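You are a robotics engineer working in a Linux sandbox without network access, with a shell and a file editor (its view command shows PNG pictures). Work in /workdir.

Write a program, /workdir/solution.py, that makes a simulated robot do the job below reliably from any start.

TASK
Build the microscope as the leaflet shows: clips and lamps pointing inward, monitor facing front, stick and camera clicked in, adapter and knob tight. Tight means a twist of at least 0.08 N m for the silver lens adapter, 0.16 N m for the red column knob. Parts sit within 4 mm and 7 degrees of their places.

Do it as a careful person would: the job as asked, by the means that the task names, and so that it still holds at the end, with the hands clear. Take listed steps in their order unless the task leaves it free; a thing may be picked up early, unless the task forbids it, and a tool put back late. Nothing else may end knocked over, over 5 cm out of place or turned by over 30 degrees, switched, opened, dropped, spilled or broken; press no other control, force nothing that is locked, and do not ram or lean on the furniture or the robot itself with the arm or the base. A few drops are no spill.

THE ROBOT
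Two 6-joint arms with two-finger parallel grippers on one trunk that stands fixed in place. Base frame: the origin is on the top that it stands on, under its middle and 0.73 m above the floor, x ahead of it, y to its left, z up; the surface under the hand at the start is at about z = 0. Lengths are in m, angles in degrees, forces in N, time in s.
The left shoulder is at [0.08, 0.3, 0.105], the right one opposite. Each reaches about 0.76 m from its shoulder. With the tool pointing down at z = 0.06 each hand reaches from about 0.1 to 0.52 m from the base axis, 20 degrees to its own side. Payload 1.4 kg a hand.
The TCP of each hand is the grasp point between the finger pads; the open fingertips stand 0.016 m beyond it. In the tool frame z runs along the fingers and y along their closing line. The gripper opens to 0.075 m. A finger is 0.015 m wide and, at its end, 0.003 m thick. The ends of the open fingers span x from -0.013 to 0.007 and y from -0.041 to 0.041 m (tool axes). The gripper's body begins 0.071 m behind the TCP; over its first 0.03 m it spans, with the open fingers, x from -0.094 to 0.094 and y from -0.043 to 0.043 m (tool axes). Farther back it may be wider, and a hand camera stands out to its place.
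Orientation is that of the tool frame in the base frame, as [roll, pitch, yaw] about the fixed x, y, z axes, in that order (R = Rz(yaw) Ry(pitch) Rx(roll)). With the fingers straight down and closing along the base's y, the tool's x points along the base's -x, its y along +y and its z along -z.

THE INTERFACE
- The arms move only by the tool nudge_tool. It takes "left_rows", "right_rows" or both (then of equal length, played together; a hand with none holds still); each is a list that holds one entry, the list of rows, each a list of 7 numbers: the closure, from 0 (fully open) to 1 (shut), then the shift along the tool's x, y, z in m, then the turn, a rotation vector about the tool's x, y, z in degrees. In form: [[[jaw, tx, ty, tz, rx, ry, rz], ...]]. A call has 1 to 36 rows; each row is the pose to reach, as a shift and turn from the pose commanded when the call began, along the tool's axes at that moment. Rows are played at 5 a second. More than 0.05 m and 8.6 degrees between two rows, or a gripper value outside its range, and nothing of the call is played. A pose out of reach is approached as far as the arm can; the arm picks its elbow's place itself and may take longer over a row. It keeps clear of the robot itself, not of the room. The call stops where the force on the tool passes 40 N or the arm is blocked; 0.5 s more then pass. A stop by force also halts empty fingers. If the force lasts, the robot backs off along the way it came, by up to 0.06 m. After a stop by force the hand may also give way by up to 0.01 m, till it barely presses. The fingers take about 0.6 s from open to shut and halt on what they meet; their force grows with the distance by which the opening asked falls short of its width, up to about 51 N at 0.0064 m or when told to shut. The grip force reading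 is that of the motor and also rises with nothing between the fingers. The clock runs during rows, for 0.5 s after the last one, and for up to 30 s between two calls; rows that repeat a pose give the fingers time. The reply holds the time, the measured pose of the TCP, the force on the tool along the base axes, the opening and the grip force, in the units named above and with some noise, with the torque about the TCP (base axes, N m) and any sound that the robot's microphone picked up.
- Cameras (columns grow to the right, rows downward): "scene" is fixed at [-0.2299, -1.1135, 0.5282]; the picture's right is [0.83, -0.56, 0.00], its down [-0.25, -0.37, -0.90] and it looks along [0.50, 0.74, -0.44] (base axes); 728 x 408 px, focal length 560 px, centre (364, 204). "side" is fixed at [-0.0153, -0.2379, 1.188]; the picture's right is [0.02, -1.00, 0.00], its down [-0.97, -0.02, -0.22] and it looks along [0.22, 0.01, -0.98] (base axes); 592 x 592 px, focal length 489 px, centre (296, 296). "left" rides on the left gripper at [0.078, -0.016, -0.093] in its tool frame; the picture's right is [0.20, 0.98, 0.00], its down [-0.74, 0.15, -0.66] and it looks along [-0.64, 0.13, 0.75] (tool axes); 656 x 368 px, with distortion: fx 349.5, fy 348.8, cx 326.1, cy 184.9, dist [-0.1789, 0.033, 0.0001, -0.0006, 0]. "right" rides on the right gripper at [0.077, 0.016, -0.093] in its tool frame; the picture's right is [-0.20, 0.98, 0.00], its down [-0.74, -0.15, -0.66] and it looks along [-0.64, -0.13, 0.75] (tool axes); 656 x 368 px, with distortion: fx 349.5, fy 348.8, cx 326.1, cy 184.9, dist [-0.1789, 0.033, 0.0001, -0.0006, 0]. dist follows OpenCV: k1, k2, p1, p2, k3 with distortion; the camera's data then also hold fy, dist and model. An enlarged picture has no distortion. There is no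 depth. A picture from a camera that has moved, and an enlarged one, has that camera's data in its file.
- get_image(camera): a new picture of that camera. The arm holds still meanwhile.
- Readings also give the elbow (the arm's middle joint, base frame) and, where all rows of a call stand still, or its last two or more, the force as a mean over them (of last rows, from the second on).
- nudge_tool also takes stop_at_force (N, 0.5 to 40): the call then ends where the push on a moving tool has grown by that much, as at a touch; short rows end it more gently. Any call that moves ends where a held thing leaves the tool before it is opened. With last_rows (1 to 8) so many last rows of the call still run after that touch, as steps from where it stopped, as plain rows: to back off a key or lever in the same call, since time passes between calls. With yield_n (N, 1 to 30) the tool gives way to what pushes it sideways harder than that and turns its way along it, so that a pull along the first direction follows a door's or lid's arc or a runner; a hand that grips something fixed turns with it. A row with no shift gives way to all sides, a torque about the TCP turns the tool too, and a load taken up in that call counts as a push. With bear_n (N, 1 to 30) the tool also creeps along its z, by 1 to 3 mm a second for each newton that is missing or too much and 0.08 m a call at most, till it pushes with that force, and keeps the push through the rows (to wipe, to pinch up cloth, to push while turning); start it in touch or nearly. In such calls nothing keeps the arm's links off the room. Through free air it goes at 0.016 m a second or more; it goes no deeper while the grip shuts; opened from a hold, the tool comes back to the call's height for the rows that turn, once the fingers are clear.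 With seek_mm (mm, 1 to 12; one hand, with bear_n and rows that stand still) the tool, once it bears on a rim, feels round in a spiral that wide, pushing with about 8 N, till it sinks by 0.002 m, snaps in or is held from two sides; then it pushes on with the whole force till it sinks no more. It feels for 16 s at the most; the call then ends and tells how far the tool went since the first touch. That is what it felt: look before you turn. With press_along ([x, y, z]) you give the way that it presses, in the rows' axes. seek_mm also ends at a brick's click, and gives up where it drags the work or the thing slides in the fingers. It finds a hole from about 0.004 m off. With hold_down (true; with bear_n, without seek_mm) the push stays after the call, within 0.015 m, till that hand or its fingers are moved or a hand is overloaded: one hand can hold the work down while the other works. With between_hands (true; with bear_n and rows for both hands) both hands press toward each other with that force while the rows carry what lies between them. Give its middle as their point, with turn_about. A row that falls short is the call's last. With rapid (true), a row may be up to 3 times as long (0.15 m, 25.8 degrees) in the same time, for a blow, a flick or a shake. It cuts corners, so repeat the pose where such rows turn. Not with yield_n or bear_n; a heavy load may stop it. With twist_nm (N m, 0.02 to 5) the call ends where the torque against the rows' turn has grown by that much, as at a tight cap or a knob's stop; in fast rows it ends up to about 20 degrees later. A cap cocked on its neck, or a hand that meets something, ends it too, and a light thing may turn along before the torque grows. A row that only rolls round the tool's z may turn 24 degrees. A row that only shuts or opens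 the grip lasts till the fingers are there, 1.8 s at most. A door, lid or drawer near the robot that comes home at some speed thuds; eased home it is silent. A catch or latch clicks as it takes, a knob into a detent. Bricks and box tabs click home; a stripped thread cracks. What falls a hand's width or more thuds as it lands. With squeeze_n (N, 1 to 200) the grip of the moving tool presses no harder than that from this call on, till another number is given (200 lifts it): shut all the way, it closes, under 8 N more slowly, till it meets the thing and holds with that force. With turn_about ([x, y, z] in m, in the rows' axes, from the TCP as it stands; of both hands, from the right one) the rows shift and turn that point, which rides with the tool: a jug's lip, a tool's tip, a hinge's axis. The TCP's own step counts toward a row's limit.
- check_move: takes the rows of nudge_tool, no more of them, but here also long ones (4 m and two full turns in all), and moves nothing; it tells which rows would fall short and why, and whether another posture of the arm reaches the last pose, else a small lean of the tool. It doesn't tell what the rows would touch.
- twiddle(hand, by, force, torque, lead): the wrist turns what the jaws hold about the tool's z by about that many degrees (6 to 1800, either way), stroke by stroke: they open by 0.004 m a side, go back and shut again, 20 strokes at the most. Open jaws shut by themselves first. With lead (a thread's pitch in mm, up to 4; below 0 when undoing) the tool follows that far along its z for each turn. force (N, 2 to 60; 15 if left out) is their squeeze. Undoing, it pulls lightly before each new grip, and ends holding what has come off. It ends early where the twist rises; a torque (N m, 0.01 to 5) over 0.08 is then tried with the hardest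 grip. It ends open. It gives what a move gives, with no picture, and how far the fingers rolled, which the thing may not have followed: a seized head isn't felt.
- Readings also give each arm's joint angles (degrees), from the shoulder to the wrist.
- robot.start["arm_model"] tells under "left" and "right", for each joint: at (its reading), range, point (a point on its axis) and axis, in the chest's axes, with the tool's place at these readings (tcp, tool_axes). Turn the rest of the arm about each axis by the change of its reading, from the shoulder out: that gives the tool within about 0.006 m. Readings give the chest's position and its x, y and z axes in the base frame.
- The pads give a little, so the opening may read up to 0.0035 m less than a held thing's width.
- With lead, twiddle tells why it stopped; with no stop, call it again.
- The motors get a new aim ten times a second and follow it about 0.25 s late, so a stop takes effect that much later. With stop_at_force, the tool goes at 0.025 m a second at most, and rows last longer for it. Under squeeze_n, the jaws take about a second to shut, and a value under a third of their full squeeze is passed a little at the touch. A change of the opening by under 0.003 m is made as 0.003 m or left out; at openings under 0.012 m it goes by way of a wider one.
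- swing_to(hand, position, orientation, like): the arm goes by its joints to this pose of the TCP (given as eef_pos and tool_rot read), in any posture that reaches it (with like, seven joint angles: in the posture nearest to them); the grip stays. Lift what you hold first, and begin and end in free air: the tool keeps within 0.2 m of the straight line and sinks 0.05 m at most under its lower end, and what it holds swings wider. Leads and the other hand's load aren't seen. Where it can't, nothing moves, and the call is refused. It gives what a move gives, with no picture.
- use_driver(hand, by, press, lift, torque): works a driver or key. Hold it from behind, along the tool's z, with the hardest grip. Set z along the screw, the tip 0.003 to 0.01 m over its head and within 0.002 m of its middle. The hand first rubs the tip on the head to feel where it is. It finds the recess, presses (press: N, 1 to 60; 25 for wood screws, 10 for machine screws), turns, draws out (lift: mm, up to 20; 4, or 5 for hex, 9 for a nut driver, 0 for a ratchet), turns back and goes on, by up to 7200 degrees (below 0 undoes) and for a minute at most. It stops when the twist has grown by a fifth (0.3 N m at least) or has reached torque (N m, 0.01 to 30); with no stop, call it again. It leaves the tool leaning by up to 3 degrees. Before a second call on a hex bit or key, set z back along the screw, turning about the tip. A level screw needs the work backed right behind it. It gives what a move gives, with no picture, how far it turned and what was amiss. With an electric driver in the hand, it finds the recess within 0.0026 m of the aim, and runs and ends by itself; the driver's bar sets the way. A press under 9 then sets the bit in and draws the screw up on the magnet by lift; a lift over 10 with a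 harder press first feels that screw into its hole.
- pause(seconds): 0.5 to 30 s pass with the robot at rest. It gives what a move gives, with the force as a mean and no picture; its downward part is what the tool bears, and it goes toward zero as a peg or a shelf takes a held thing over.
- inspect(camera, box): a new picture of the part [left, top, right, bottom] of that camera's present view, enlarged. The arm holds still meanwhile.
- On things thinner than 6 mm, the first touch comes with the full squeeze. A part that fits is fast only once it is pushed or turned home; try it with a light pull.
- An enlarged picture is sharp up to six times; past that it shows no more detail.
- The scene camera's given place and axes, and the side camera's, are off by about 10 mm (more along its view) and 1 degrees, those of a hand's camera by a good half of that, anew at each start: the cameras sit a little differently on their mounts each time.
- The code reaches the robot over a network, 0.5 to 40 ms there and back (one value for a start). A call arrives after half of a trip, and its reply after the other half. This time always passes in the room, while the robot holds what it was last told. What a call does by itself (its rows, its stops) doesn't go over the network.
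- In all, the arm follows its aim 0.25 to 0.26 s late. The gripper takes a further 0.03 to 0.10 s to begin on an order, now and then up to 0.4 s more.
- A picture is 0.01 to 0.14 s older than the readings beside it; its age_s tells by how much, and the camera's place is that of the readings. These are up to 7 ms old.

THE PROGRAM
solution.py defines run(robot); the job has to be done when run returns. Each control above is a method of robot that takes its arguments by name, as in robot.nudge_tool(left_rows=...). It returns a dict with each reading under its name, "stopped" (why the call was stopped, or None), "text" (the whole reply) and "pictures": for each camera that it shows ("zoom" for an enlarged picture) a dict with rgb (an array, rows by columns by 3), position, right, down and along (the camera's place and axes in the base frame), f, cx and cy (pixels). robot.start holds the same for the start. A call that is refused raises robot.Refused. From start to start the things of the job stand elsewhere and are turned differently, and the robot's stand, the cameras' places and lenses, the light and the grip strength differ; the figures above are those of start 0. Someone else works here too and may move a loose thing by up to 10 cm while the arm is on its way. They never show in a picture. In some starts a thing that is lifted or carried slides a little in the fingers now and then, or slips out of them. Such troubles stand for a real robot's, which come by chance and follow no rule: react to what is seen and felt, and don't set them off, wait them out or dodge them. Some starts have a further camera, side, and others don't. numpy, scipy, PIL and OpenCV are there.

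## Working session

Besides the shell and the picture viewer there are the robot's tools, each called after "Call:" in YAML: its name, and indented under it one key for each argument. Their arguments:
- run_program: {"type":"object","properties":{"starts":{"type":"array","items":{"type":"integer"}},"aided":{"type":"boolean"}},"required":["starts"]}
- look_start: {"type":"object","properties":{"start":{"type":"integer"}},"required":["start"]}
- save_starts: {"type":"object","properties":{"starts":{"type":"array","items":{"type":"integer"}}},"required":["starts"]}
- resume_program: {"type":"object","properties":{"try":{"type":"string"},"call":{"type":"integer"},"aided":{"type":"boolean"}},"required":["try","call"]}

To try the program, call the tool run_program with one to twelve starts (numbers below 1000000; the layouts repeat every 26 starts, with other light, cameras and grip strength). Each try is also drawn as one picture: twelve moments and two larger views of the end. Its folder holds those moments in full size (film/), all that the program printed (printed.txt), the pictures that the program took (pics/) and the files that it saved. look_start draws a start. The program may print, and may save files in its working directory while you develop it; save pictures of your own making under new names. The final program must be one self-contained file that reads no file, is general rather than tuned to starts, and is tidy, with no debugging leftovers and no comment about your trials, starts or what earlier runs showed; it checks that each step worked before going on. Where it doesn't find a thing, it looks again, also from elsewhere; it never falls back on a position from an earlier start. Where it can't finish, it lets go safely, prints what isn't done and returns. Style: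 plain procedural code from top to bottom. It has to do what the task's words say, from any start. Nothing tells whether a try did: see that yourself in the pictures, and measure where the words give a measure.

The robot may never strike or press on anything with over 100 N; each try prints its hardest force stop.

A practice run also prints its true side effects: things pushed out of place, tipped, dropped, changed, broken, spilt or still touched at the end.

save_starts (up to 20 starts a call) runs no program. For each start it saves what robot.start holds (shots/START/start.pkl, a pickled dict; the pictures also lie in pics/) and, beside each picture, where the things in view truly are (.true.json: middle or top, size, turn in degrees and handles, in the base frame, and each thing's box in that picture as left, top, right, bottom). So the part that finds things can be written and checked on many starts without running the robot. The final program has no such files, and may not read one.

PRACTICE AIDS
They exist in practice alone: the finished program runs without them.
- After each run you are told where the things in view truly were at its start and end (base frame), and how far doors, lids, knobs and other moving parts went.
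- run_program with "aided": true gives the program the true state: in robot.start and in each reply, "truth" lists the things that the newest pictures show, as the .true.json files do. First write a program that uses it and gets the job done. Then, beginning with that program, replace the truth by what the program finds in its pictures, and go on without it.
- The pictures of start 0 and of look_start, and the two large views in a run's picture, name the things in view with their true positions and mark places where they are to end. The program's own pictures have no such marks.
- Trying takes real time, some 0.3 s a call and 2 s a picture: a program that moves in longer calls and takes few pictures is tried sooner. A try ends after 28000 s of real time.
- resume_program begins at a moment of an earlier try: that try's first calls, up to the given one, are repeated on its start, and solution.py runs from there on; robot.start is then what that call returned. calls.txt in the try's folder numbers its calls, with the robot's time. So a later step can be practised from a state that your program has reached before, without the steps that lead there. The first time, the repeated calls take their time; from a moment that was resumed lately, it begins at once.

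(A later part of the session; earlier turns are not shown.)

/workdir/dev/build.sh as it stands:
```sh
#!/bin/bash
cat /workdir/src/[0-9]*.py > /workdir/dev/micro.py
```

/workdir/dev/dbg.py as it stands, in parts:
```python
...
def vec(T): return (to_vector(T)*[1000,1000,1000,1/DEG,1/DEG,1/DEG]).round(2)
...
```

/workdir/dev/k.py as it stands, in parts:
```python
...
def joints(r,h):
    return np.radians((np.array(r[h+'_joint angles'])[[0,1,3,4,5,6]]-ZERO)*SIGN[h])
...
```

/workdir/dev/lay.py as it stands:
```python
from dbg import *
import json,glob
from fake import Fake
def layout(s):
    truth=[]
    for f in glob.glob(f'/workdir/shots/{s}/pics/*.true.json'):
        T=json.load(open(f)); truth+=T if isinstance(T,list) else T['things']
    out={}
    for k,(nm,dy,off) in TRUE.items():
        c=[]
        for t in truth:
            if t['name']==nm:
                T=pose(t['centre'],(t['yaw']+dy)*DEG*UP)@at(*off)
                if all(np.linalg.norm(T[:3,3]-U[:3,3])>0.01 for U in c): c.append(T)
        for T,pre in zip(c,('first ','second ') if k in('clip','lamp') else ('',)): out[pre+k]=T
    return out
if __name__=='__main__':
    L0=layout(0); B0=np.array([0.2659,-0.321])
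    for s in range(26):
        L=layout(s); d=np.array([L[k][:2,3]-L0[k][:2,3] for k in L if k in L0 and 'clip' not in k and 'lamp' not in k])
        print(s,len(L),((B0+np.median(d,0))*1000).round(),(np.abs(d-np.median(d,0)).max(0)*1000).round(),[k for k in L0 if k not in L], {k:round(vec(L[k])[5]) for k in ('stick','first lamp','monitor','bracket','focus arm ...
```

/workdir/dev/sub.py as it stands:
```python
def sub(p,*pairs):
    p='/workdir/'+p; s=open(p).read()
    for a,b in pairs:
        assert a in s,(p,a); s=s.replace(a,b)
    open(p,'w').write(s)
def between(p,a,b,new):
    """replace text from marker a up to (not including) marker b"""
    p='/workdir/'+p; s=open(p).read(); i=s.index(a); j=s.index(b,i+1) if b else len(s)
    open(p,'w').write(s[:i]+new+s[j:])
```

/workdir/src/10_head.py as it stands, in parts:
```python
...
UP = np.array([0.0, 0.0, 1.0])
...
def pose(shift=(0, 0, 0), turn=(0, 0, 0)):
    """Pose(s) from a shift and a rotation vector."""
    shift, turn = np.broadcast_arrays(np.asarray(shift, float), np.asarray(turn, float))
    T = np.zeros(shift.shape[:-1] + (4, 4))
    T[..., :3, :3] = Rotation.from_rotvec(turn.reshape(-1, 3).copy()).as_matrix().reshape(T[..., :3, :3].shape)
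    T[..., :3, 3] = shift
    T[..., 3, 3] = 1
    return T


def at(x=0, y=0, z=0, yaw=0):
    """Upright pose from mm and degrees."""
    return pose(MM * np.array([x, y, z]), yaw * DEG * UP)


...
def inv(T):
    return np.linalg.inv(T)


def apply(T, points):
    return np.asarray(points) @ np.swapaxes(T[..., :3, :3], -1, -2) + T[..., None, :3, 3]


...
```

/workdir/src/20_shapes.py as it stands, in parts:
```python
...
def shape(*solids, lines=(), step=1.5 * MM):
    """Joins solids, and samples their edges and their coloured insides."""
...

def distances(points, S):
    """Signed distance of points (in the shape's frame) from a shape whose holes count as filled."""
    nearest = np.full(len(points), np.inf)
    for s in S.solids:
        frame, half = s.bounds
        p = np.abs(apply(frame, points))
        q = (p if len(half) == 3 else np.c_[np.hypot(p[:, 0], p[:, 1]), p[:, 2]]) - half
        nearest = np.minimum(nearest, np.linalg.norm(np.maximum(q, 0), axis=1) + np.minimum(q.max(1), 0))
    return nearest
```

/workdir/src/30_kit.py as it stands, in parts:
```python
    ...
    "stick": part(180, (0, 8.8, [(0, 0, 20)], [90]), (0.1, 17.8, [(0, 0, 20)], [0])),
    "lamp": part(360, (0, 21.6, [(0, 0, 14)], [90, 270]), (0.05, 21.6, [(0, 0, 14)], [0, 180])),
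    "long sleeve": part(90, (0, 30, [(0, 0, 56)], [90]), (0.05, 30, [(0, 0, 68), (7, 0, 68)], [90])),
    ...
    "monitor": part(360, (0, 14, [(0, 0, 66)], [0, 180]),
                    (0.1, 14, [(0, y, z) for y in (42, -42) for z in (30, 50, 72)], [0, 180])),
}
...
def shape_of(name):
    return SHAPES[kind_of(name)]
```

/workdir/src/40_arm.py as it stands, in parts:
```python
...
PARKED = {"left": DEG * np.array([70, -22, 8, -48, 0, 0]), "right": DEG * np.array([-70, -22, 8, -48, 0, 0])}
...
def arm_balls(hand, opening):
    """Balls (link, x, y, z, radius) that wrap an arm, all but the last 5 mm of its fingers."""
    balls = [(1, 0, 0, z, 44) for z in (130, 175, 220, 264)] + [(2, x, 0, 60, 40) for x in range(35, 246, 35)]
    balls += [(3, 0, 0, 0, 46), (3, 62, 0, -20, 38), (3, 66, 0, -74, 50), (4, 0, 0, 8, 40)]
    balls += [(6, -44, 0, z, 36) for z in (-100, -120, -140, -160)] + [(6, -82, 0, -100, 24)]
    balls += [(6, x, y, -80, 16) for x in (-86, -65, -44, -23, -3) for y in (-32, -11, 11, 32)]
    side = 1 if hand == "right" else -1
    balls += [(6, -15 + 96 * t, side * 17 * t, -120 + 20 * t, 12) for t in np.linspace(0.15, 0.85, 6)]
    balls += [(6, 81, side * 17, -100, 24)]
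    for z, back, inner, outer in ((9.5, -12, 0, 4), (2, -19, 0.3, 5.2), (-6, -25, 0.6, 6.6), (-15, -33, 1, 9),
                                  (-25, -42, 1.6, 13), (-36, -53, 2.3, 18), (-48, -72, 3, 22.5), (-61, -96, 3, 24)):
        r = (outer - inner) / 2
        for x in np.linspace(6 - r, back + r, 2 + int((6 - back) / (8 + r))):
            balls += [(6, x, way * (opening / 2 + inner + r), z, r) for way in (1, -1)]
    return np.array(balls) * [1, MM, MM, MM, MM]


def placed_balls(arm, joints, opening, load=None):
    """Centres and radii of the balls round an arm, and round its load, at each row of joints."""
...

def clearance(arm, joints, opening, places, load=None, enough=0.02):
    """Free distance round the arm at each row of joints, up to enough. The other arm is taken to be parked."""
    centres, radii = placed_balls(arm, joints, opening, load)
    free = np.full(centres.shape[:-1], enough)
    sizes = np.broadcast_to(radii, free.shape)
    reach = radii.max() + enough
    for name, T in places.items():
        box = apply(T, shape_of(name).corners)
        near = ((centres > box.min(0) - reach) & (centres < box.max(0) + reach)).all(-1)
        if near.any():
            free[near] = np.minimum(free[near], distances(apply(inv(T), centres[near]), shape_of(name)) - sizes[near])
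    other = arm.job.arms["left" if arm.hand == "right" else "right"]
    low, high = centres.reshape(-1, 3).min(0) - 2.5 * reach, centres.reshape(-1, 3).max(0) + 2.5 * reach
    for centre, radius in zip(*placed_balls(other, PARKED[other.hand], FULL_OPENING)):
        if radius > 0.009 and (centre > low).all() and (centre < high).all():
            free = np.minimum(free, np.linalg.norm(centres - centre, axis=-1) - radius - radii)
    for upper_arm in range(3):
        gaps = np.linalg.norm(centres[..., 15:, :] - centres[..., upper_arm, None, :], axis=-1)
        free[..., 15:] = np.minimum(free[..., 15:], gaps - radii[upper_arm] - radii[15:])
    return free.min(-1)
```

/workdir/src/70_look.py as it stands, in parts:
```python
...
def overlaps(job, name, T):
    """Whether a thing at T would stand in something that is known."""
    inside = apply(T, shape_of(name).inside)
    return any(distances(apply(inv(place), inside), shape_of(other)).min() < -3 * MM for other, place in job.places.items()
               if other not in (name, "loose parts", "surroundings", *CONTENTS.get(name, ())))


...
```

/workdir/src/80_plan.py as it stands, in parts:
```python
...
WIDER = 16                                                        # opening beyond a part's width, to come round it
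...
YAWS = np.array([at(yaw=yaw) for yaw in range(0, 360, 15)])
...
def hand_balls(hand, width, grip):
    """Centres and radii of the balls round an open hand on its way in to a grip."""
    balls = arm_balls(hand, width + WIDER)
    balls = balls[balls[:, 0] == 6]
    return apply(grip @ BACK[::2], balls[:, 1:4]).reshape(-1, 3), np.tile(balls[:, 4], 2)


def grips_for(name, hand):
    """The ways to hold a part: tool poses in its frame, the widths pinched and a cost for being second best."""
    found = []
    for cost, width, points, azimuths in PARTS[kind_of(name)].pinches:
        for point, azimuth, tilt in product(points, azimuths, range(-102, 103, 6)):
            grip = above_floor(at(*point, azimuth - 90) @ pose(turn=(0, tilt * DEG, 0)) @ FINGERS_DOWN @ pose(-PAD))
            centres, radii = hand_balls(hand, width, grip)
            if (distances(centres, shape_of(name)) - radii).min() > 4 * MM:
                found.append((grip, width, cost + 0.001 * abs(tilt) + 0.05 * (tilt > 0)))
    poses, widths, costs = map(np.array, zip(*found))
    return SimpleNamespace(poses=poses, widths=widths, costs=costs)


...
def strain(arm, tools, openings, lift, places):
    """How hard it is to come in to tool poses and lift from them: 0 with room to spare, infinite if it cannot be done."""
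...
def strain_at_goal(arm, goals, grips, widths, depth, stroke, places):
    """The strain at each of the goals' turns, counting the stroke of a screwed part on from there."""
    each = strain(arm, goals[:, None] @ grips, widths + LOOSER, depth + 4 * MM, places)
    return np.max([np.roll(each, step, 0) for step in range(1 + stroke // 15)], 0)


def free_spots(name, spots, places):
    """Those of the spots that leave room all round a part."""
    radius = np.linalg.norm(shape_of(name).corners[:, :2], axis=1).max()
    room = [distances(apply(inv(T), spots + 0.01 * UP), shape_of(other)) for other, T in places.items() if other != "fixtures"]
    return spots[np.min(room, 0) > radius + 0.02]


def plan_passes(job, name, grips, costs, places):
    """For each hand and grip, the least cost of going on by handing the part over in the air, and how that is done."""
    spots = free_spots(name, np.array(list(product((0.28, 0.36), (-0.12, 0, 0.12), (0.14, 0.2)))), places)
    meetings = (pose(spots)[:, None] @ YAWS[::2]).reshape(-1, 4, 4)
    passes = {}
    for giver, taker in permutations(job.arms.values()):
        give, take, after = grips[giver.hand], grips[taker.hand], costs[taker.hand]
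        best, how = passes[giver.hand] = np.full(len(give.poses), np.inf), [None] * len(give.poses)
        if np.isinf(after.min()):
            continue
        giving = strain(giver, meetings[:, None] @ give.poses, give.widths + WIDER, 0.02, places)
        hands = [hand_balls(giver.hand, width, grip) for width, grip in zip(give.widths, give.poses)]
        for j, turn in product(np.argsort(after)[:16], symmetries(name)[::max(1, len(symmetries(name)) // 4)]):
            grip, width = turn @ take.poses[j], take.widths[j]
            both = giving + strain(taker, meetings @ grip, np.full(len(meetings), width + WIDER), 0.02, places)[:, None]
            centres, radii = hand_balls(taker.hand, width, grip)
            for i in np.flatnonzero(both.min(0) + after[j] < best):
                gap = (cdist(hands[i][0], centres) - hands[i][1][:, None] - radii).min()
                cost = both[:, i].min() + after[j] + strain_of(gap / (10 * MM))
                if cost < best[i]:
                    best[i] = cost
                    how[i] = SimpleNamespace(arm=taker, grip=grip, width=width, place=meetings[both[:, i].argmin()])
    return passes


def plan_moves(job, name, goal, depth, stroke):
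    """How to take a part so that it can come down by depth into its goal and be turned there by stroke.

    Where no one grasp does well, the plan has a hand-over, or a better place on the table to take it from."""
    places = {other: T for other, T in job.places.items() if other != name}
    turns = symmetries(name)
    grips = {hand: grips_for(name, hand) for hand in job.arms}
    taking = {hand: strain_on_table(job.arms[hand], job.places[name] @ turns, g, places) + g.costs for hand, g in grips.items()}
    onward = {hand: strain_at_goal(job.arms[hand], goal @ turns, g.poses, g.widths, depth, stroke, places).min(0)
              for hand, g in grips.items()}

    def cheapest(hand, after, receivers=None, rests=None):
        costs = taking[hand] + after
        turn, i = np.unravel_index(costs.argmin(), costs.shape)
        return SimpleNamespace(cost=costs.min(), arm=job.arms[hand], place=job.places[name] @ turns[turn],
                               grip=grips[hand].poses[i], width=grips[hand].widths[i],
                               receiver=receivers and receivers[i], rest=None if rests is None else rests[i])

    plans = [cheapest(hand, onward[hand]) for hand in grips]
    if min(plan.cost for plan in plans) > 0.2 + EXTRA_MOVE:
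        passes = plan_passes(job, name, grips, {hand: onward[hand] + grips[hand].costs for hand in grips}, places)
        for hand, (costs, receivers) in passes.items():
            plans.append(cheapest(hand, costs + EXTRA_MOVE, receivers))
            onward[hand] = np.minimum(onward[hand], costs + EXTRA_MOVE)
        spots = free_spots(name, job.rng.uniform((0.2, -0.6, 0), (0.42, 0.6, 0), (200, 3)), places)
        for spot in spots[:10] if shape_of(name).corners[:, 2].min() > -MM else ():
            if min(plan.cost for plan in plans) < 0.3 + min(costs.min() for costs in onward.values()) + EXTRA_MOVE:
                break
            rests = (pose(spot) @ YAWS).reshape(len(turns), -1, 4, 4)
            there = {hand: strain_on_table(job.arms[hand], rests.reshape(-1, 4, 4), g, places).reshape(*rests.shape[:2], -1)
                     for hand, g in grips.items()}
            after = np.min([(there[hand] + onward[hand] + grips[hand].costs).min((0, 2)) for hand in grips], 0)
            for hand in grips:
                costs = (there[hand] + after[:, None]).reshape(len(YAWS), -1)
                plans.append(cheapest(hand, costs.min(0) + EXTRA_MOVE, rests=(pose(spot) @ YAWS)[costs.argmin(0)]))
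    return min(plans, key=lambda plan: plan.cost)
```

```bash
cd /workdir/dev; python3 - <<'E'
from sub import *
between('src/40_arm.py','def clearance(',None,'''def clearance(arm, joints, opening, places, load=None, enough=0.02, beside=None):
    """Free distance round the arm at each row of joints, up to enough. The other arm is at beside, or else parked."""
    centres, radii = placed_balls(arm, joints.reshape(-1, 6), opening, load)
    free = np.full(len(centres), enough)
    low, high = (centres - radii[:, None]).min(1) - enough, (centres + radii[:, None]).max(1) + enough

    def keep_off(box, distance):
        rows = np.flatnonzero(((high > box[0]) & (low < box[1])).all(1))
        inside = (np.abs(centres[rows] - box.mean(0)) < np.ptp(box, axis=0) / 2 + radii[:, None] + enough).all(2)
        row, ball = np.nonzero(inside)
        if len(row):
            np.minimum.at(free, rows[row], distance(centres[rows[row], ball]) - radii[ball])

    for name, T in places.items():
        S = shape_of(name)
        for solids in [S.solids] if len(S.points) else [[s] for s in S.solids]:
            corners = apply(T, np.vstack([s.corners for s in solids]))
            keep_off(np.array([corners.min(0), corners.max(0)]), lambda p: distances(apply(inv(T), p), solids))
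    other = arm.job.arms["left" if arm.hand == "right" else "right"]
    theirs, sizes = placed_balls(other, PARKED[other.hand] if beside is None else beside, other.opening)
    keep_off(np.array([theirs.min(0) - 0.05, theirs.max(0) + 0.05]), lambda p: (cdist(p, theirs) - sizes).min(1))
    hand = np.flatnonzero((np.arange(len(radii)) >= 15) & ((radii > 0.017) | (np.arange(len(radii)) % 4 == 0)))
    gaps = np.linalg.norm(centres[:, hand, None] - centres[:, None, :3], axis=-1) - radii[hand, None] - radii[:3]
    return np.minimum(free, gaps.min((1, 2))).reshape(joints.shape[:-1])


''')
sub('src/20_shapes.py',('''def distances(points, S):
    """Signed distance of points (in the shape's frame) from a shape whose holes count as filled."""''','''def distances(points, solids):
    """Signed distance of points from solids whose holes count as filled."""'''),('''    for s in S.solids:
        frame, half''','''    for s in solids:
        frame, half'''))
sub('src/70_look.py',('inside), shape_of(other)).min()','inside), shape_of(other).solids).min()'))
sub('src/80_plan.py',('distances(centres, shape_of(name))','distances(centres, shape_of(name).solids)'),
('''    room = [distances(apply(inv(T), spots + 0.01 * UP), shape_of(other)) for other, T in places.items() if other != "fixtures"]
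''','''    room = [distances(apply(inv(T), spots + 0.01 * UP), shape_of(other).solids) for other, T in places.items()
            if other != "fixtures"]
'''),
('''    spots = free_spots(name, np.array(list(product((0.28, 0.36), (-0.12, 0, 0.12), (0.14, 0.2)))), places)
    meetings = (pose(spots)[:, None] @ YAWS[::2]).reshape(-1, 4, 4)
''','''    spots = free_spots(name, job.rng.uniform((0.26, -0.15, 0.12), (0.42, 0.15, 0.24), (600, 3)), places)[:200]
    meetings = pose(spots, job.rng.normal(size=spots.shape) * 0.3) @ YAWS[job.rng.integers(len(YAWS), size=len(spots))]
'''),
('''        giving = strain(giver, meetings[:, None] @ give.poses, give.widths + WIDER, 0.02, places)
        hands = [hand_balls(giver.hand, width, grip) for width, grip in zip(give.widths, give.poses)]
''','''        giving = np.full((len(meetings), len(best)), np.nan)
        hands = [hand_balls(giver.hand, width, grip) for width, grip in zip(give.widths, give.poses)]
'''),
('''            both = giving + strain(taker, meetings @ grip, np.full(len(meetings), width + WIDER), 0.02, places)[:, None]
''','''            receiving = strain(taker, meetings @ grip, np.full(len(meetings), width + WIDER), 0.02, places)
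            new = (receiving < 0.3) & np.isnan(giving[:, 0])
            giving[new] = strain(giver, meetings[new, None] @ give.poses, give.widths + WIDER, 0.02, places)
            both = np.nan_to_num(giving, nan=np.inf, posinf=np.inf) + receiving[:, None]
'''))
sub('src/40_arm.py',('side * 17, -100, 24)','side * 17, -101, 20)'))
sub('src/30_kit.py',('''for z in (30, 50, 72)], [0, 180])),''','''for z in (30, 50, 72)], [0, 180]),
                    (0.3, 14, [(0, 47, 55), (0, 47, 70)], [0])),'''))
sub('src/10_head.py',('''    T = np.zeros(shift.shape[:-1] + (4, 4))
''','''    T = np.zeros(shift.shape[:-1] + (4, 4))
'''))
E
sh build.sh; (python3 -m cProfile -s tottime p1.py 0 | head -22 | cut -c1-250 & python3 p1.py 11; wait); python3 p2.py 18 pt 5 | cut -c1-250
```

```text
11 pla 0.1 r-6|cli 0.0 r+0|cli 0.0 r+0|sti 0.0 r+48|lam 0.0 r+6|lam 0.0 r+6|lon 0.1 r+60|foc 0.0 r+42|len 0.0 r+18|ada 0.0 r+24|cam 0.0 r+24|sho 0.5 r+18|bra 1.0 r+0>l+90|kno 0.0 r+30|mon inf l+102| 20
 0 pla 0.0 r+0|cli 0.0 r+0|cli 0.1 r+12|sti 0.0 r+48|lam 0.0 r+6|lam 0.2 r+0|lon 0.1 r+54|foc 0.0 r+42|len 0.0 r+24|ada 0.0 r+30|cam 0.0 r+30|sho 0.4 r+18|bra 0.9 r+12>l+102|kno 0.0 r+30|mon 1.2 r+66_r+0>l+90| 24
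         2533193 function calls (2516880 primitive calls) in 24.555 seconds

   Ordered by: internal time

   ncalls  tottime  percall  cumtime  percall filename:lineno(function)
    99618    9.970    0.000    9.970    0.000 {method 'reduce' of 'numpy.ufunc' objects}
     4464    5.377    0.001   13.310    0.003 micro.py:411(keep_off)
    32843    1.112    0.000    1.367    0.000 micro.py:33(pose)
      144    0.991    0.007   18.657    0.130 micro.py:405(clearance)
    42508    0.935    0.000    0.998    0.000 micro.py:61(apply)
     6180    0.893    0.000    0.893    0.000 {built-in method scipy.spatial._distance_pybind.cdist_euclidean}
     9120    0.680    0.000    0.680    0.000 {method 'nonzero' of 'numpy.ndarray' objects}
      478    0.627    0.001    2.027    0.004 micro.py:306(frames)
     8334    0.435    0.000    2.065    0.000 micro.py:140(distances)
      190    0.368    0.002    0.470    0.002 micro.py:319(joints_for)
      858    0.361    0.000    0.362    0.000 shape_base.py:380(stack)
        3    0.258    0.086    3.229    1.076 micro.py:1140(plan_passes)
    19881    0.207    0.000    1.018    0.000 _linalg.py:2623(norm)
      288    0.138    0.000    0.978    0.003 micro.py:393(placed_balls)
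    10462    0.123    0.000    0.123    0.000 {method 'outer' of 'numpy.ufunc' objects}
       58    0.113    0.002    0.281    0.005 micro.py:425(<lambda>)
second lamp
put  l [0 0 1] [ 0. -1.] +90:q3-0 +84:16/-61fixt +78:32/-49fixt +72:42/-36fixt +66:47/-28base +60:53/-24base +54:58/-19plat +48:61/-8lamp +42:65/-9lamp +36:54/-11lamp +30:44/-10lamp +24:33/-2lamp +18:21/8 +12:q2-1
put  l [0 0 1] [1. 0.] +90:0q4/-68fixt +84:4q4/-61fixt +78:10/-49fixt +72:16/-36fixt
put  l [0 0 1] [-1.  0.] -24:10/5plat -30:11/4plat -36:12/3plat -42:13/2arm -48:13/-2arm -54:13/-8fixt -60:12/-19fixt -66:10/-29fixt -72:5q5/-39fixt -78:q5-3
take l [0 0 1] [0. 1.] +72:q2-5 +66:2q2/-20fixt +60:8/-6fixt +54:15/6 +48:21/6 +42:28/6 +36:34/6 +30:40/7 +24:46/7 +18:41/8 +12:34/8 +6:27/9 +0:20/10 -6:13/9 -12:6q3/8 -18:q3-2
take l [0 0 1] [1. 0.] -24:14/6 -30:11/6 -36:7q3/5slee -42:4q3/-1slee -48:q3-1 -54:q3-5
take l [0 0 1] [-1.  0.] -24:25/-36surr -30:24/-42surr -36:23/-49surr -42:21/-62surr -48:19/-66surr -54:16/-88surr -60:12/-104surr -66:7q3/-102surr -72:1q3/-93surr
put  r [0 0 1] [0. 1.] +72:3q5/-36fixt +66:15/-22fixt +60:24/-8fixt +54:31/1adap +48:37/6 +42:39/6 +36:38/6 +30:37/7 +24:35/7 +18:32/8 +12:29/1base +6:26/-9base +0:23/-13base -6:20/-12base -12:16/-2base -18:12/3lamp -24:7q3/-10lamp -30:3q3/-20lamp -3
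put  r [0 0 1] [ 0. -1.] +6:q5-3 +0:2q5/9 -6:5q5/9 -12:9/8 -18:12/7 -24:15/6 -30:19/6 -36:22/2arm -42:25/-6arm -48:28/-7arm -54:32/-8fixt -60:27/-19came -66:22/-44came -72:16/-62came -78:10/-68fixt -84:5q4/-99fixt -90:q3-4
put  r [0 0 1] [1. 0.] +84:q2-5 +78:q2-1 +72:4q2/-36fixt -24:0q3/5plat -30:q3-6
take r [0 0 1] [0. 1.] +102:q3-5 +96:9/-67fixt +90:8/-69fixt +84:10/-59fixt +78:14/-47fixt +72:5q2/-34fixt
take r [0 0 1] [ 0. -1.] -66:q5-5
take r [0 0 1] [-1.  0.] +102:q3-3 +96:9/-67fixt +90:22/-69fixt +84:35/-59fixt +78:46/-47fixt +72:48/-34fixt
```

```bash
cd /workdir/dev; python3 - <<'E'
from sub import *
sub('src/30_kit.py',('(0.05, 21.6, [(0, 0, 14)], [0, 180])),','(0.05, 21.6, [(0, 0, 14)], [0, 180]),\n                 (1.5, 17, [(22, 0, 68)], [90, 270])),'))
sub('src/80_plan.py',('''places) + g.costs for hand, g in grips.items()}
    onward = {hand: strain_at_goal(job.arms[hand], goal @ turns, g.poses, g.widths, depth, stroke, places).min(0)
''','''places) + g.costs / 5
              for hand, g in grips.items()}
    onward = {hand: strain_at_goal(job.arms[hand], goal @ turns, g.poses, g.widths, depth, stroke, places).min(0) + g.costs
'''),('{hand: onward[hand] + grips[hand].costs for hand in grips}','onward'),('onward[hand] + grips[hand].costs).min((0, 2))','onward[hand] + grips[hand].costs / 5).min((0, 2))'))
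E
sh build.sh; python3 p2.py 11 p 14 | cut -c1-250;  (python3 p1.py 18 2 3 4 5 6 7 8 9 10 12 13 > ../tmp/a.txt & python3 p1.py 14 15 16 17 19 20 21 22 23 24 25 1 > ../tmp/b.txt; wait); cat ../tmp/a.txt ../tmp/b.txt | sed -E 's/[a-z]{3} 0\.[01] /./g'
```

```text
monitor
put  l [ 0 40  2] [1. 0.] +102:9/-3knob +96:1q2/-3knob
put  l [ 0 40  3] [1. 0.] +102:3q2/-2arm
put  l [ 0 45  3] [1. 0.] +102:7q2/4arm
put  l [ 0 45  4] [1. 0.] +102:1q2/5
18 .l+6|.l+0|.l+18|.l+48|.l+12|lam 2.6 r+78>l-42|.l+60|.r+42|.r+18|.r+24|.r+24|.l+42|bra 0.2 r-30|.r+30|mon 0.7 r+42_l+60| 10
 2 .r+0|.r+0|.r+0|.r+48|.r+6|.r+0|.r+60|.r+42|.r+24|.r+30|.r+30|sho 0.4 r+18|bra 0.6 r+6>l+96|.r+30|mon inf l+102| 23
 3 .r+0|.r+0|.r+12|.r+48|.r+6|.r+0|lon 0.2 r+54|.r+42|.r+24|.r+30|.r+30|sho 0.4 r+18|bra 0.6 r+12>l+102|.r+30|mon 1.1 r+42_r+6>l+90| 23
 4 .r+0|.r+12|.r+24|.r+48|.r+6|.r-18|.r+60|.r+42|.r+24|.r+30|.r+30|sho 0.4 r+18|bra 0.6 r+0>l+90|.r+30|mon 1.1 r+30_r+0>l+90| 25
 5 .r+0|.r+0|.r+0|.r+48|.r+0|.r+6|.r+60|.r+42|.r+18|.r+24|.r+24|sho 0.5 r+18|bra inf l+102|.r+24|mon 1.1 r+30_r+12>l+84| 23
 6 .r+0|.r+12|cli 0.5 r+0_r+0|.r+48|.r+6|.r+0|.r+60|.r+42|.r+24|.r+30|.r+30|sho 0.4 r+18|bra 0.6 r+0>l+90|.r+30|mon 1.1 r+30_r+0>l+96| 27
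 7 .r+0|.r+0|cli 0.7 r+18|.r+48|.r+6|.r+0|.r+60|.r+42|.r+24|.r+30|.r+30|sho 0.4 r+18|bra inf l+102|.r+30|mon 1.1 r+42_r+0>l+96| 24
 8 .r+0|.r+24|.r+42|.r+48|.r+6|.r+6|.r+60|.r+42|.r+24|.r+30|.r+30|sho 0.4 r+18|bra 0.6 r+0>l+90|.r+30|mon 1.1 r+30_r+0>l+90| 24
 9 .r+0|.r+12|.r+18|.r+48|.r+6|.r+0|.r+54|.r+42|.r+24|.r+30|.r+30|sho 0.4 r+18|bra 0.6 r+0>l+90|.r+30|mon 1.1 r+24_r+0>l+90| 22
10 .r+0|.l+0|cli 0.2 r+48|.l+48|.l+12|lam inf l+102|.l+60|.r+42|.r+18|.r+24|.r+24|.l+42|.r+36|.r+30|mon 0.6 r+30_l+54| 8
12 .r+30|.r+0|.r+0|.r+48|.r+6|lam 0.2 r+6|.r+60|.r+42|.r+24|.r+30|.r+30|sho 0.4 r+18|bra 0.6 r+12>l+84|.r+30|mon 1.1 r+36_r+0>l+90| 23
13 .r+0|.r+12|.r+36|.r+48|.r+6|.r+0|.r+60|.r+42|.r+24|.r+30|.r+30|sho 0.4 r+18|bra 0.6 r-12>l+72|.r+30|mon inf l+102| 24
14 .r+0|.r+0|cli 0.7 r+24|.r+48|.r+6|.r+0|.r+60|.r+42|.r+24|.r+30|.r+30|sho 0.4 r+18|bra 0.6 r+0>l+90|.r+30|mon inf l+102| 25
15 .r+0|.r+12|.r+0|.r+48|.r+6|lam 0.2 r+0|.r+60|.r+42|.r+24|.r+30|.r+30|sho 0.4 r+18|bra 0.6 r+0>l+90|.r+30|mon 1.1 r+30_r+0>l+90| 27
16 .r+0|.r+0|.r+12|.r+48|.r+6|.r+0|.r+60|.r+42|.r+24|.r+30|.r+30|sho 0.4 r+18|bra 0.6 r+18>l+78|.r+30|mon 1.3 r+72_r+0>l+96| 25
17 .r+0|.r+0|cli 0.5 r+30_r+0|.r+48|.r+6|lam 0.2 r+6|.r+60|.r+42|.r+24|.r+30|.r+30|sho 0.4 r+18|bra 0.6 r+0>l+90|.r+30|mon 1.1 r+48_r+6>l+96| 28
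19 .r+0|.r+0|cli 0.7 r+48|.r+48|.r+6|.r+0|.r+60|foc inf l+48|.r+24|.r+30|.r+30|sho 0.4 r+18|bra 0.6 r+12>l+102|.r+30|mon 1.1 r+42_r+0>l+96| 26
20 .l+6|.r+36|.l+18|.l+48|.l+12|lam 1.8 r+78>l-42|.l+60|.r+42|.r+18|.r+18|.r+24|.l+42|bra 0.2 r-30|.r+30|mon 0.7 r+54_l+66| 9
21 .r+0|.l+0|.l+12|.l+48|.l+12|lam inf l+102|.l+54|.r+42|.r+18|.r+24|.r+24|.l+42|bra 1.9 r-24|.r+30|mon 0.6 r+0>l+72| 9
22 .r+0|.r+0|.r+0|.r+48|.r+6|.r+6|lon 0.5 r+0_r+60|.r+42|.r+24|.r+30|.r+30|sho 0.4 r+18|bra 0.6 r+18>l+84|.r+30|mon 1.1 r+66_r+6>l+96| 27
23 .r+0|.r+0|.r+12|.r+48|.r+6|lam 0.2 r+6|lon 0.5 r+0_r+60|foc inf l+48|.r+24|.r+30|.r+30|sho 0.4 r+18|bra 0.6 r+0>l+90|.r+30|mon inf l+102| 24
24 .r+0|.r+12|.r+18|.r+48|.r+6|.r+0|.r+60|.r+42|.r+24|.r+30|.r+30|sho 0.4 r+18|bra 1.4 r+12>l+78|.r+30|mon 1.1 r+42_r+0>l+96| 23
25 .r+0|.r+0|cli 0.5 r+36_r+0|.r+48|.r+6|.r+0|.r+60|.r+42|.r+24|.r+30|.r+30|sho 0.4 r+18|bra 0.6 r+6>l+96|.r+30|mon 1.1 r+42_r+0>l+96| 25
 1 .l+0|.l+0|.l+18|.l+48|.l+12|lam 0.3 l-24|.l+60|foc 0.2 l+36|.l+18|.l+30|.l+30|sho 0.5 l+30|bra 0.4 r+42|.l+24|.r+48| 3
```

```bash
cd /workdir/dev; for a in "2 t 14" "13 t 14" "14 t 14" "23 t 14 7" "19 t 7" "5 t 12" "7 t 12"; do echo "== $a"; python3 p2.py $a | cut -c1-200; done; python3 - <<'E'
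from lay import *
for s in (2,13,14,23): print(s,vec(layout(s)['monitor']))
for s in (5,7): print(s,vec(layout(s)['bracket']))
E
```

```text
== 2 t 14
monitor
take r [0 0 4] [1. 0.] +90:q4-2 +84:3q4/-42surr +78:9/-29surr +72:15/-24came +66:21/-21came +60:21/-20came +54:17/-19came +48:12/-18came +42:3q2/-17came
take r [0 0 4] [-1.  0.] -24:1q3/-22came -30:7q3/-24came -36:12/-26came -42:16/-27came -48:17/-30came -54:17/-33came -60:17/-37came -66:16/-49surr -72:14/-53surr -78:8q5/-55surr
take r [ 0 40  2] [1. 0.] +78:8q3/-74surr +72:15/-63surr +66:18/-49surr +60:18/-34surr +54:17/-29came +48:16/-26came +42:13/-23came +36:10/-21came +30:6q3/-17came +24:q2-3
take r [ 0 40  2] [-1.  0.] -6:q3-5 -12:2q3/-23came -18:7q3/-26came -24:10/-29came -30:13/-31came -36:16/-34came -42:18/-47surr -48:19/-60surr -54:20/-72surr -60:20/-81surr -66:19/-88surr -72:15/-89su
take r [ 0 40  3] [1. 0.] +78:4q3/-74surr +72:11/-63surr +66:14/-49surr +60:14/-34surr +54:13/-29came +48:11/-27came +42:8/-25came +36:4q3/-23came +30:q2-6
take r [ 0 40  3] [-1.  0.] -12:q3-6 -18:1q3/-28came -24:5q3/-30came -30:9/-32came -36:12/-34came -42:14/-47surr -48:15/-60surr -54:16/-72surr -60:16/-81surr -66:15/-88surr -72:12/-92surr -78:5q3/-90s
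take r [ 0 40  4] [1. 0.] +78:q3-0 +72:7q3/-63surr +66:9/-49surr +60:9/-34surr +54:7q3/-31came +48:5q3/-30came +42:1q3/-29came
take r [ 0 40  4] [-1.  0.] -24:q3-2 -30:3q3/-34came -36:6q3/-35came -42:9/-47surr -48:11/-60surr -54:12/-72surr -60:12/-81surr -66:12/-88surr -72:9/-92surr -78:2q3/-94surr
take r [  0 -40   2] [1. 0.] +36:q2-3
take r [  0 -40   3] [1. 0.] +54:24/-9came +48:16/-7came +42:3q2/-4came
take r [  0 -40   3] [-1.  0.] -24:5q2/-10came
take r [  0 -40   4] [1. 0.] +72:17/-9came +66:23/-9came +60:27/-9came +54:18/-9came +48:6q2/-9came
take r [  0 -40   4] [-1.  0.] -30:6q3/-14came -36:10/-17came
take r [ 0 45  3] [1. 0.] +78:q3-1 +72:8q3/-69surr +66:11/-55surr +60:11/-40surr +54:11/-31came +48:9/-29came +42:6q3/-27came +36:2q3/-25came
take r [ 0 45  4] [1. 0.] +78:q3-4 +72:4q3/-69surr +66:7q3/-55surr +60:8q3/-40surr +54:7q3/-32came +48:4q3/-31came +42:1q3/-30came
== 13 t 14
monitor
take r [0 0 4] [1. 0.] +90:2q4/-32fixt +84:5q4/-20fixt +78:11/-8fixt
take r [0 0 4] [-1.  0.] -66:q2-4 -72:1q5/-22brac
take r [ 0 40  2] [1. 0.] +90:q4-2 +84:3q4/-56fixt +78:q2-5
take r [ 0 40  3] [1. 0.] +90:q4-2 +84:3q2/-36fixt
take r [ 0 40  4] [1. 0.] +90:q4-2
take r [ 0 45  3] [1. 0.] +90:q4-3
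take r [ 0 45  4] [1. 0.] +90:q4-3
== 14 t 14
monitor
== 23 t 14 7
focus arm
take r [-5  0  1] [0. 1.] +48:26/-20lens +42:31/-21lens +36:36/-18lens +30:41/-5lens +24:47/5 +18:42/9 +12:36/9 +6:30/10 +0:24/10 -6:18/10 -12:11/9 -18:5q3/8 -24:q3-2
take r [-10   0   1] [0. 1.] +60:16/-19lens +54:21/-19lens +48:26/-21lens +42:31/-22lens +36:36/-18lens +30:41/-9lens +24:46/3lens +18:41/12 +12:35/13 +6:30/14 +0:24/14 -6:18/14 -12:11/13 -18:5q3/12 -
take r [-45   0   1] [0. 1.] +66:10/-38fixt +60:14/-25lens +54:18/-24lens +48:23/-22lens +42:27/-21lens +36:31/-22lens +30:36/-22lens +24:41/-21lens +18:41/-12lens +12:36/-1lens +6:31/9 +0:26/9 -6:21/
take r [-45   0   1] [ 0. -1.] -36:q5-6 -42:q5-4 -48:q5-4
monitor
== 19 t 7
focus arm
take r [-5  0  1] [0. 1.] +48:34/-19lens +42:38/-17lens +36:41/-11lens +30:45/2lens +24:43/8 +18:39/9 +12:34/9 +6:29/10 +0:24/10 -6:19/10 -12:14/9 -18:8/8 -24:3q3/7 -30:q3-4
take r [-5  0  1] [ 0. -1.] -12:q5-5 -18:q5-2
take r [-10   0   1] [0. 1.] +60:27/-28lens +54:31/-27lens +48:34/-21lens +42:38/-23lens +36:41/-16lens +30:45/0lens +24:42/12 +18:37/13 +12:33/13 +6:29/14 +0:24/15 -6:19/14 -12:14/13 -18:8/12 -24:3q3
take r [-10   0   1] [ 0. -1.] -12:q5-3 -18:q5-1
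take r [-45   0   1] [0. 1.] +66:21/-38fixt +60:27/-30lens +54:30/-31lens +48:33/-31lens +42:36/-31lens +36:39/-29lens +30:42/-24lens +24:40/-18lens +18:37/-8lens +12:34/6 +6:30/9 +0:26/10 -6:22/9 -12
take r [-45   0   1] [ 0. -1.] +0:q5-3 -6:q5-0 -12:3q5/7 -18:6q5/-4lens -24:9/-11lens -30:12/-22lens -36:15/-23lens -42:17/-26lens -48:20/-35lens
== 5 t 12
bracket
take r [5 0 1] [0. 1.] +30:q3-4 +24:q3-2 +18:q3-1 +12:q3-1 +6:q3-2 +0:q3-4
take r [5 0 1] [ 0. -1.] +12:q3-5 +6:q3-2 +0:q3-0 -6:0q3/-62surr -12:0q3/-66surr -18:q3-1 -24:q3-2 -30:q3-5
take r [-10   0   1] [0. 1.] +24:q3-4 +18:q3-2 +12:q3-2 +6:q3-2 +0:q3-3 -6:q3-5
take r [-10   0   1] [ 0. -1.] +12:q3-3 +6:q3-2 +0:q3-0 -6:q3-1 -12:q3-1 -18:q3-3 -24:q3-5
take r [50  0  1] [0. 1.] +54:q3-5 +48:q3-1 +42:1q3/-68surr +36:2q3/-60surr +30:2q3/-53surr +24:2q3/-46surr +18:q3-0 +12:q3-3
take r [50  0  1] [ 0. -1.] +6:q3-6 +0:q3-1 -6:1q3/-38surr -12:3q3/-56surr -18:4q3/-70surr -24:5q3/-77surr
take r [75  0  1] [0. 1.] +60:q3-2 +54:2q3/-75surr +48:5q3/-69surr +42:5q3/-61surr +36:5q3/-56surr +30:4q3/-51surr +24:3q3/-45surr +18:q3-1
take r [75  0  1] [ 0. -1.] +0:q3-3 -6:1q3/-17surr -12:4q3/-35surr -18:6q3/-52surr -24:7q3/-67surr -30:8/-79surr -36:8/-91surr -42:7q3/-101surr
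take r [100   0   1] [0. 1.] +42:9/-53surr +36:8q3/-44surr +30:6q3/-36surr +24:3q3/-28surr +18:q2-6
take r [100   0   1] [ 0. -1.] -6:0q3/6 -12:4q3/-7surr -18:7q3/-30surr -24:9/-51surr -30:11/-66surr
== 7 t 12
bracket
take r [5 0 1] [0. 1.] +90:1q3/-65fixt +84:6q4/-68fixt +78:11/-67fixt +72:17/-54fixt +66:23/-45surr +60:29/-44surr +54:36/-43surr +48:42/-42surr +42:47/-41surr +36:42/-41surr +30:38/-38surr +24:33/-38
take r [5 0 1] [ 0. -1.] +6:q5-5 +0:q5-2 -6:0q5/-39surr -12:2q5/-40surr -18:4q5/-42surr -24:5q5/-43surr -30:6q5/-44surr -36:7q5/-45surr -42:8q5/-46surr -48:8q5/-47surr -54:7q5/-47surr -60:6q5/-49surr 
take r [-10   0   1] [0. 1.] +90:0q4/-65fixt +84:4q4/-68fixt +78:10/-67fixt +72:16/-54fixt +66:22/-44surr +60:29/-43surr +54:35/-41surr +48:41/-41surr +42:46/-40surr +36:41/-40surr +30:37/-39surr +24:
take r [-10   0   1] [ 0. -1.] +6:q5-3 +0:q5-0 -6:2q5/-41surr -12:4q5/-42surr -18:5q5/-42surr -24:7q5/-43surr -30:8/-43surr -36:9/-44surr -42:10/-44surr -48:10/-45surr -54:10/-45surr -60:9/-46surr -66
take r [50  0  1] [0. 1.] +60:32/-39surr +54:38/-36surr +48:44/-32surr +42:50/-31surr +36:44/-30surr +30:38/-28surr +24:32/-21surr +18:26/-18surr +12:19/-10surr +6:11/-19came +0:1q3/-24came
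take r [50  0  1] [ 0. -1.] -6:q5-5 -12:q5-4 -18:q5-2 -24:q5-1
take r [75  0  1] [0. 1.] +72:23/-54fixt +66:29/-44surr +60:34/-42surr +54:40/-43surr +48:46/-35surr +42:51/-28surr +36:45/-24surr +30:38/-16surr +24:31/-11surr +18:24/-8came +12:16/-17came +6:6q3/-23
take r [75  0  1] [ 0. -1.] -18:q5-6 -24:q5-5 -30:q5-4 -36:q5-4 -42:q5-5
take r [100   0   1] [0. 1.] +42:52/-36surr +36:45/-30surr +30:37/-24surr +24:29/-20surr +18:21/-16surr +12:11/-21came
2 [ 500. -585.    5.    0.    0.   -9.]
13 [ 472. -734.    5.    0.    0.  -21.]
14 [ 503. -718.    5.    0.    0.  -28.]
23 [ 486. -677.    5.    0.    0.  -27.]
5 [ 550.25 -344.54    0.     -0.     -0.    -92.  ]
7 [ 483.8  -377.63    0.      0.      0.    -67.  ]
```

```bash
cd /workdir; ls; ls src dev; wc -l src/*
```

```text
dev
pics
runs
shots
solution.py
src
start0
tmp
dev:
__pycache__
bases.pkl
build.sh
c1.py
c2.py
c3.py
c4.py
dbg.py
fake.py
g1.py
g2.py
g3.py
g4.py
k.py
kin0.py
lay.py
lay2.py
m1.py
micro.py
models0.py
mont.py
o1.py
o2.py
o3.py
o4.py
o5.py
o6.py
o7.py
o8.py
p1.py
p2.py
p3.py
sample.py
sub.py
t1.py
t2.py
t3.py
t4.py
t5.py
v.py

src:
10_head.py
20_shapes.py
30_kit.py
40_arm.py
50_move.py
60_sight.py
70_look.py
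80_plan.py
   75 src/10_head.py
   75 src/20_shapes.py
  136 src/30_kit.py
  145 src/40_arm.py
  140 src/50_move.py
  166 src/60_sight.py
  327 src/70_look.py
  143 src/80_plan.py
 1207 total
```

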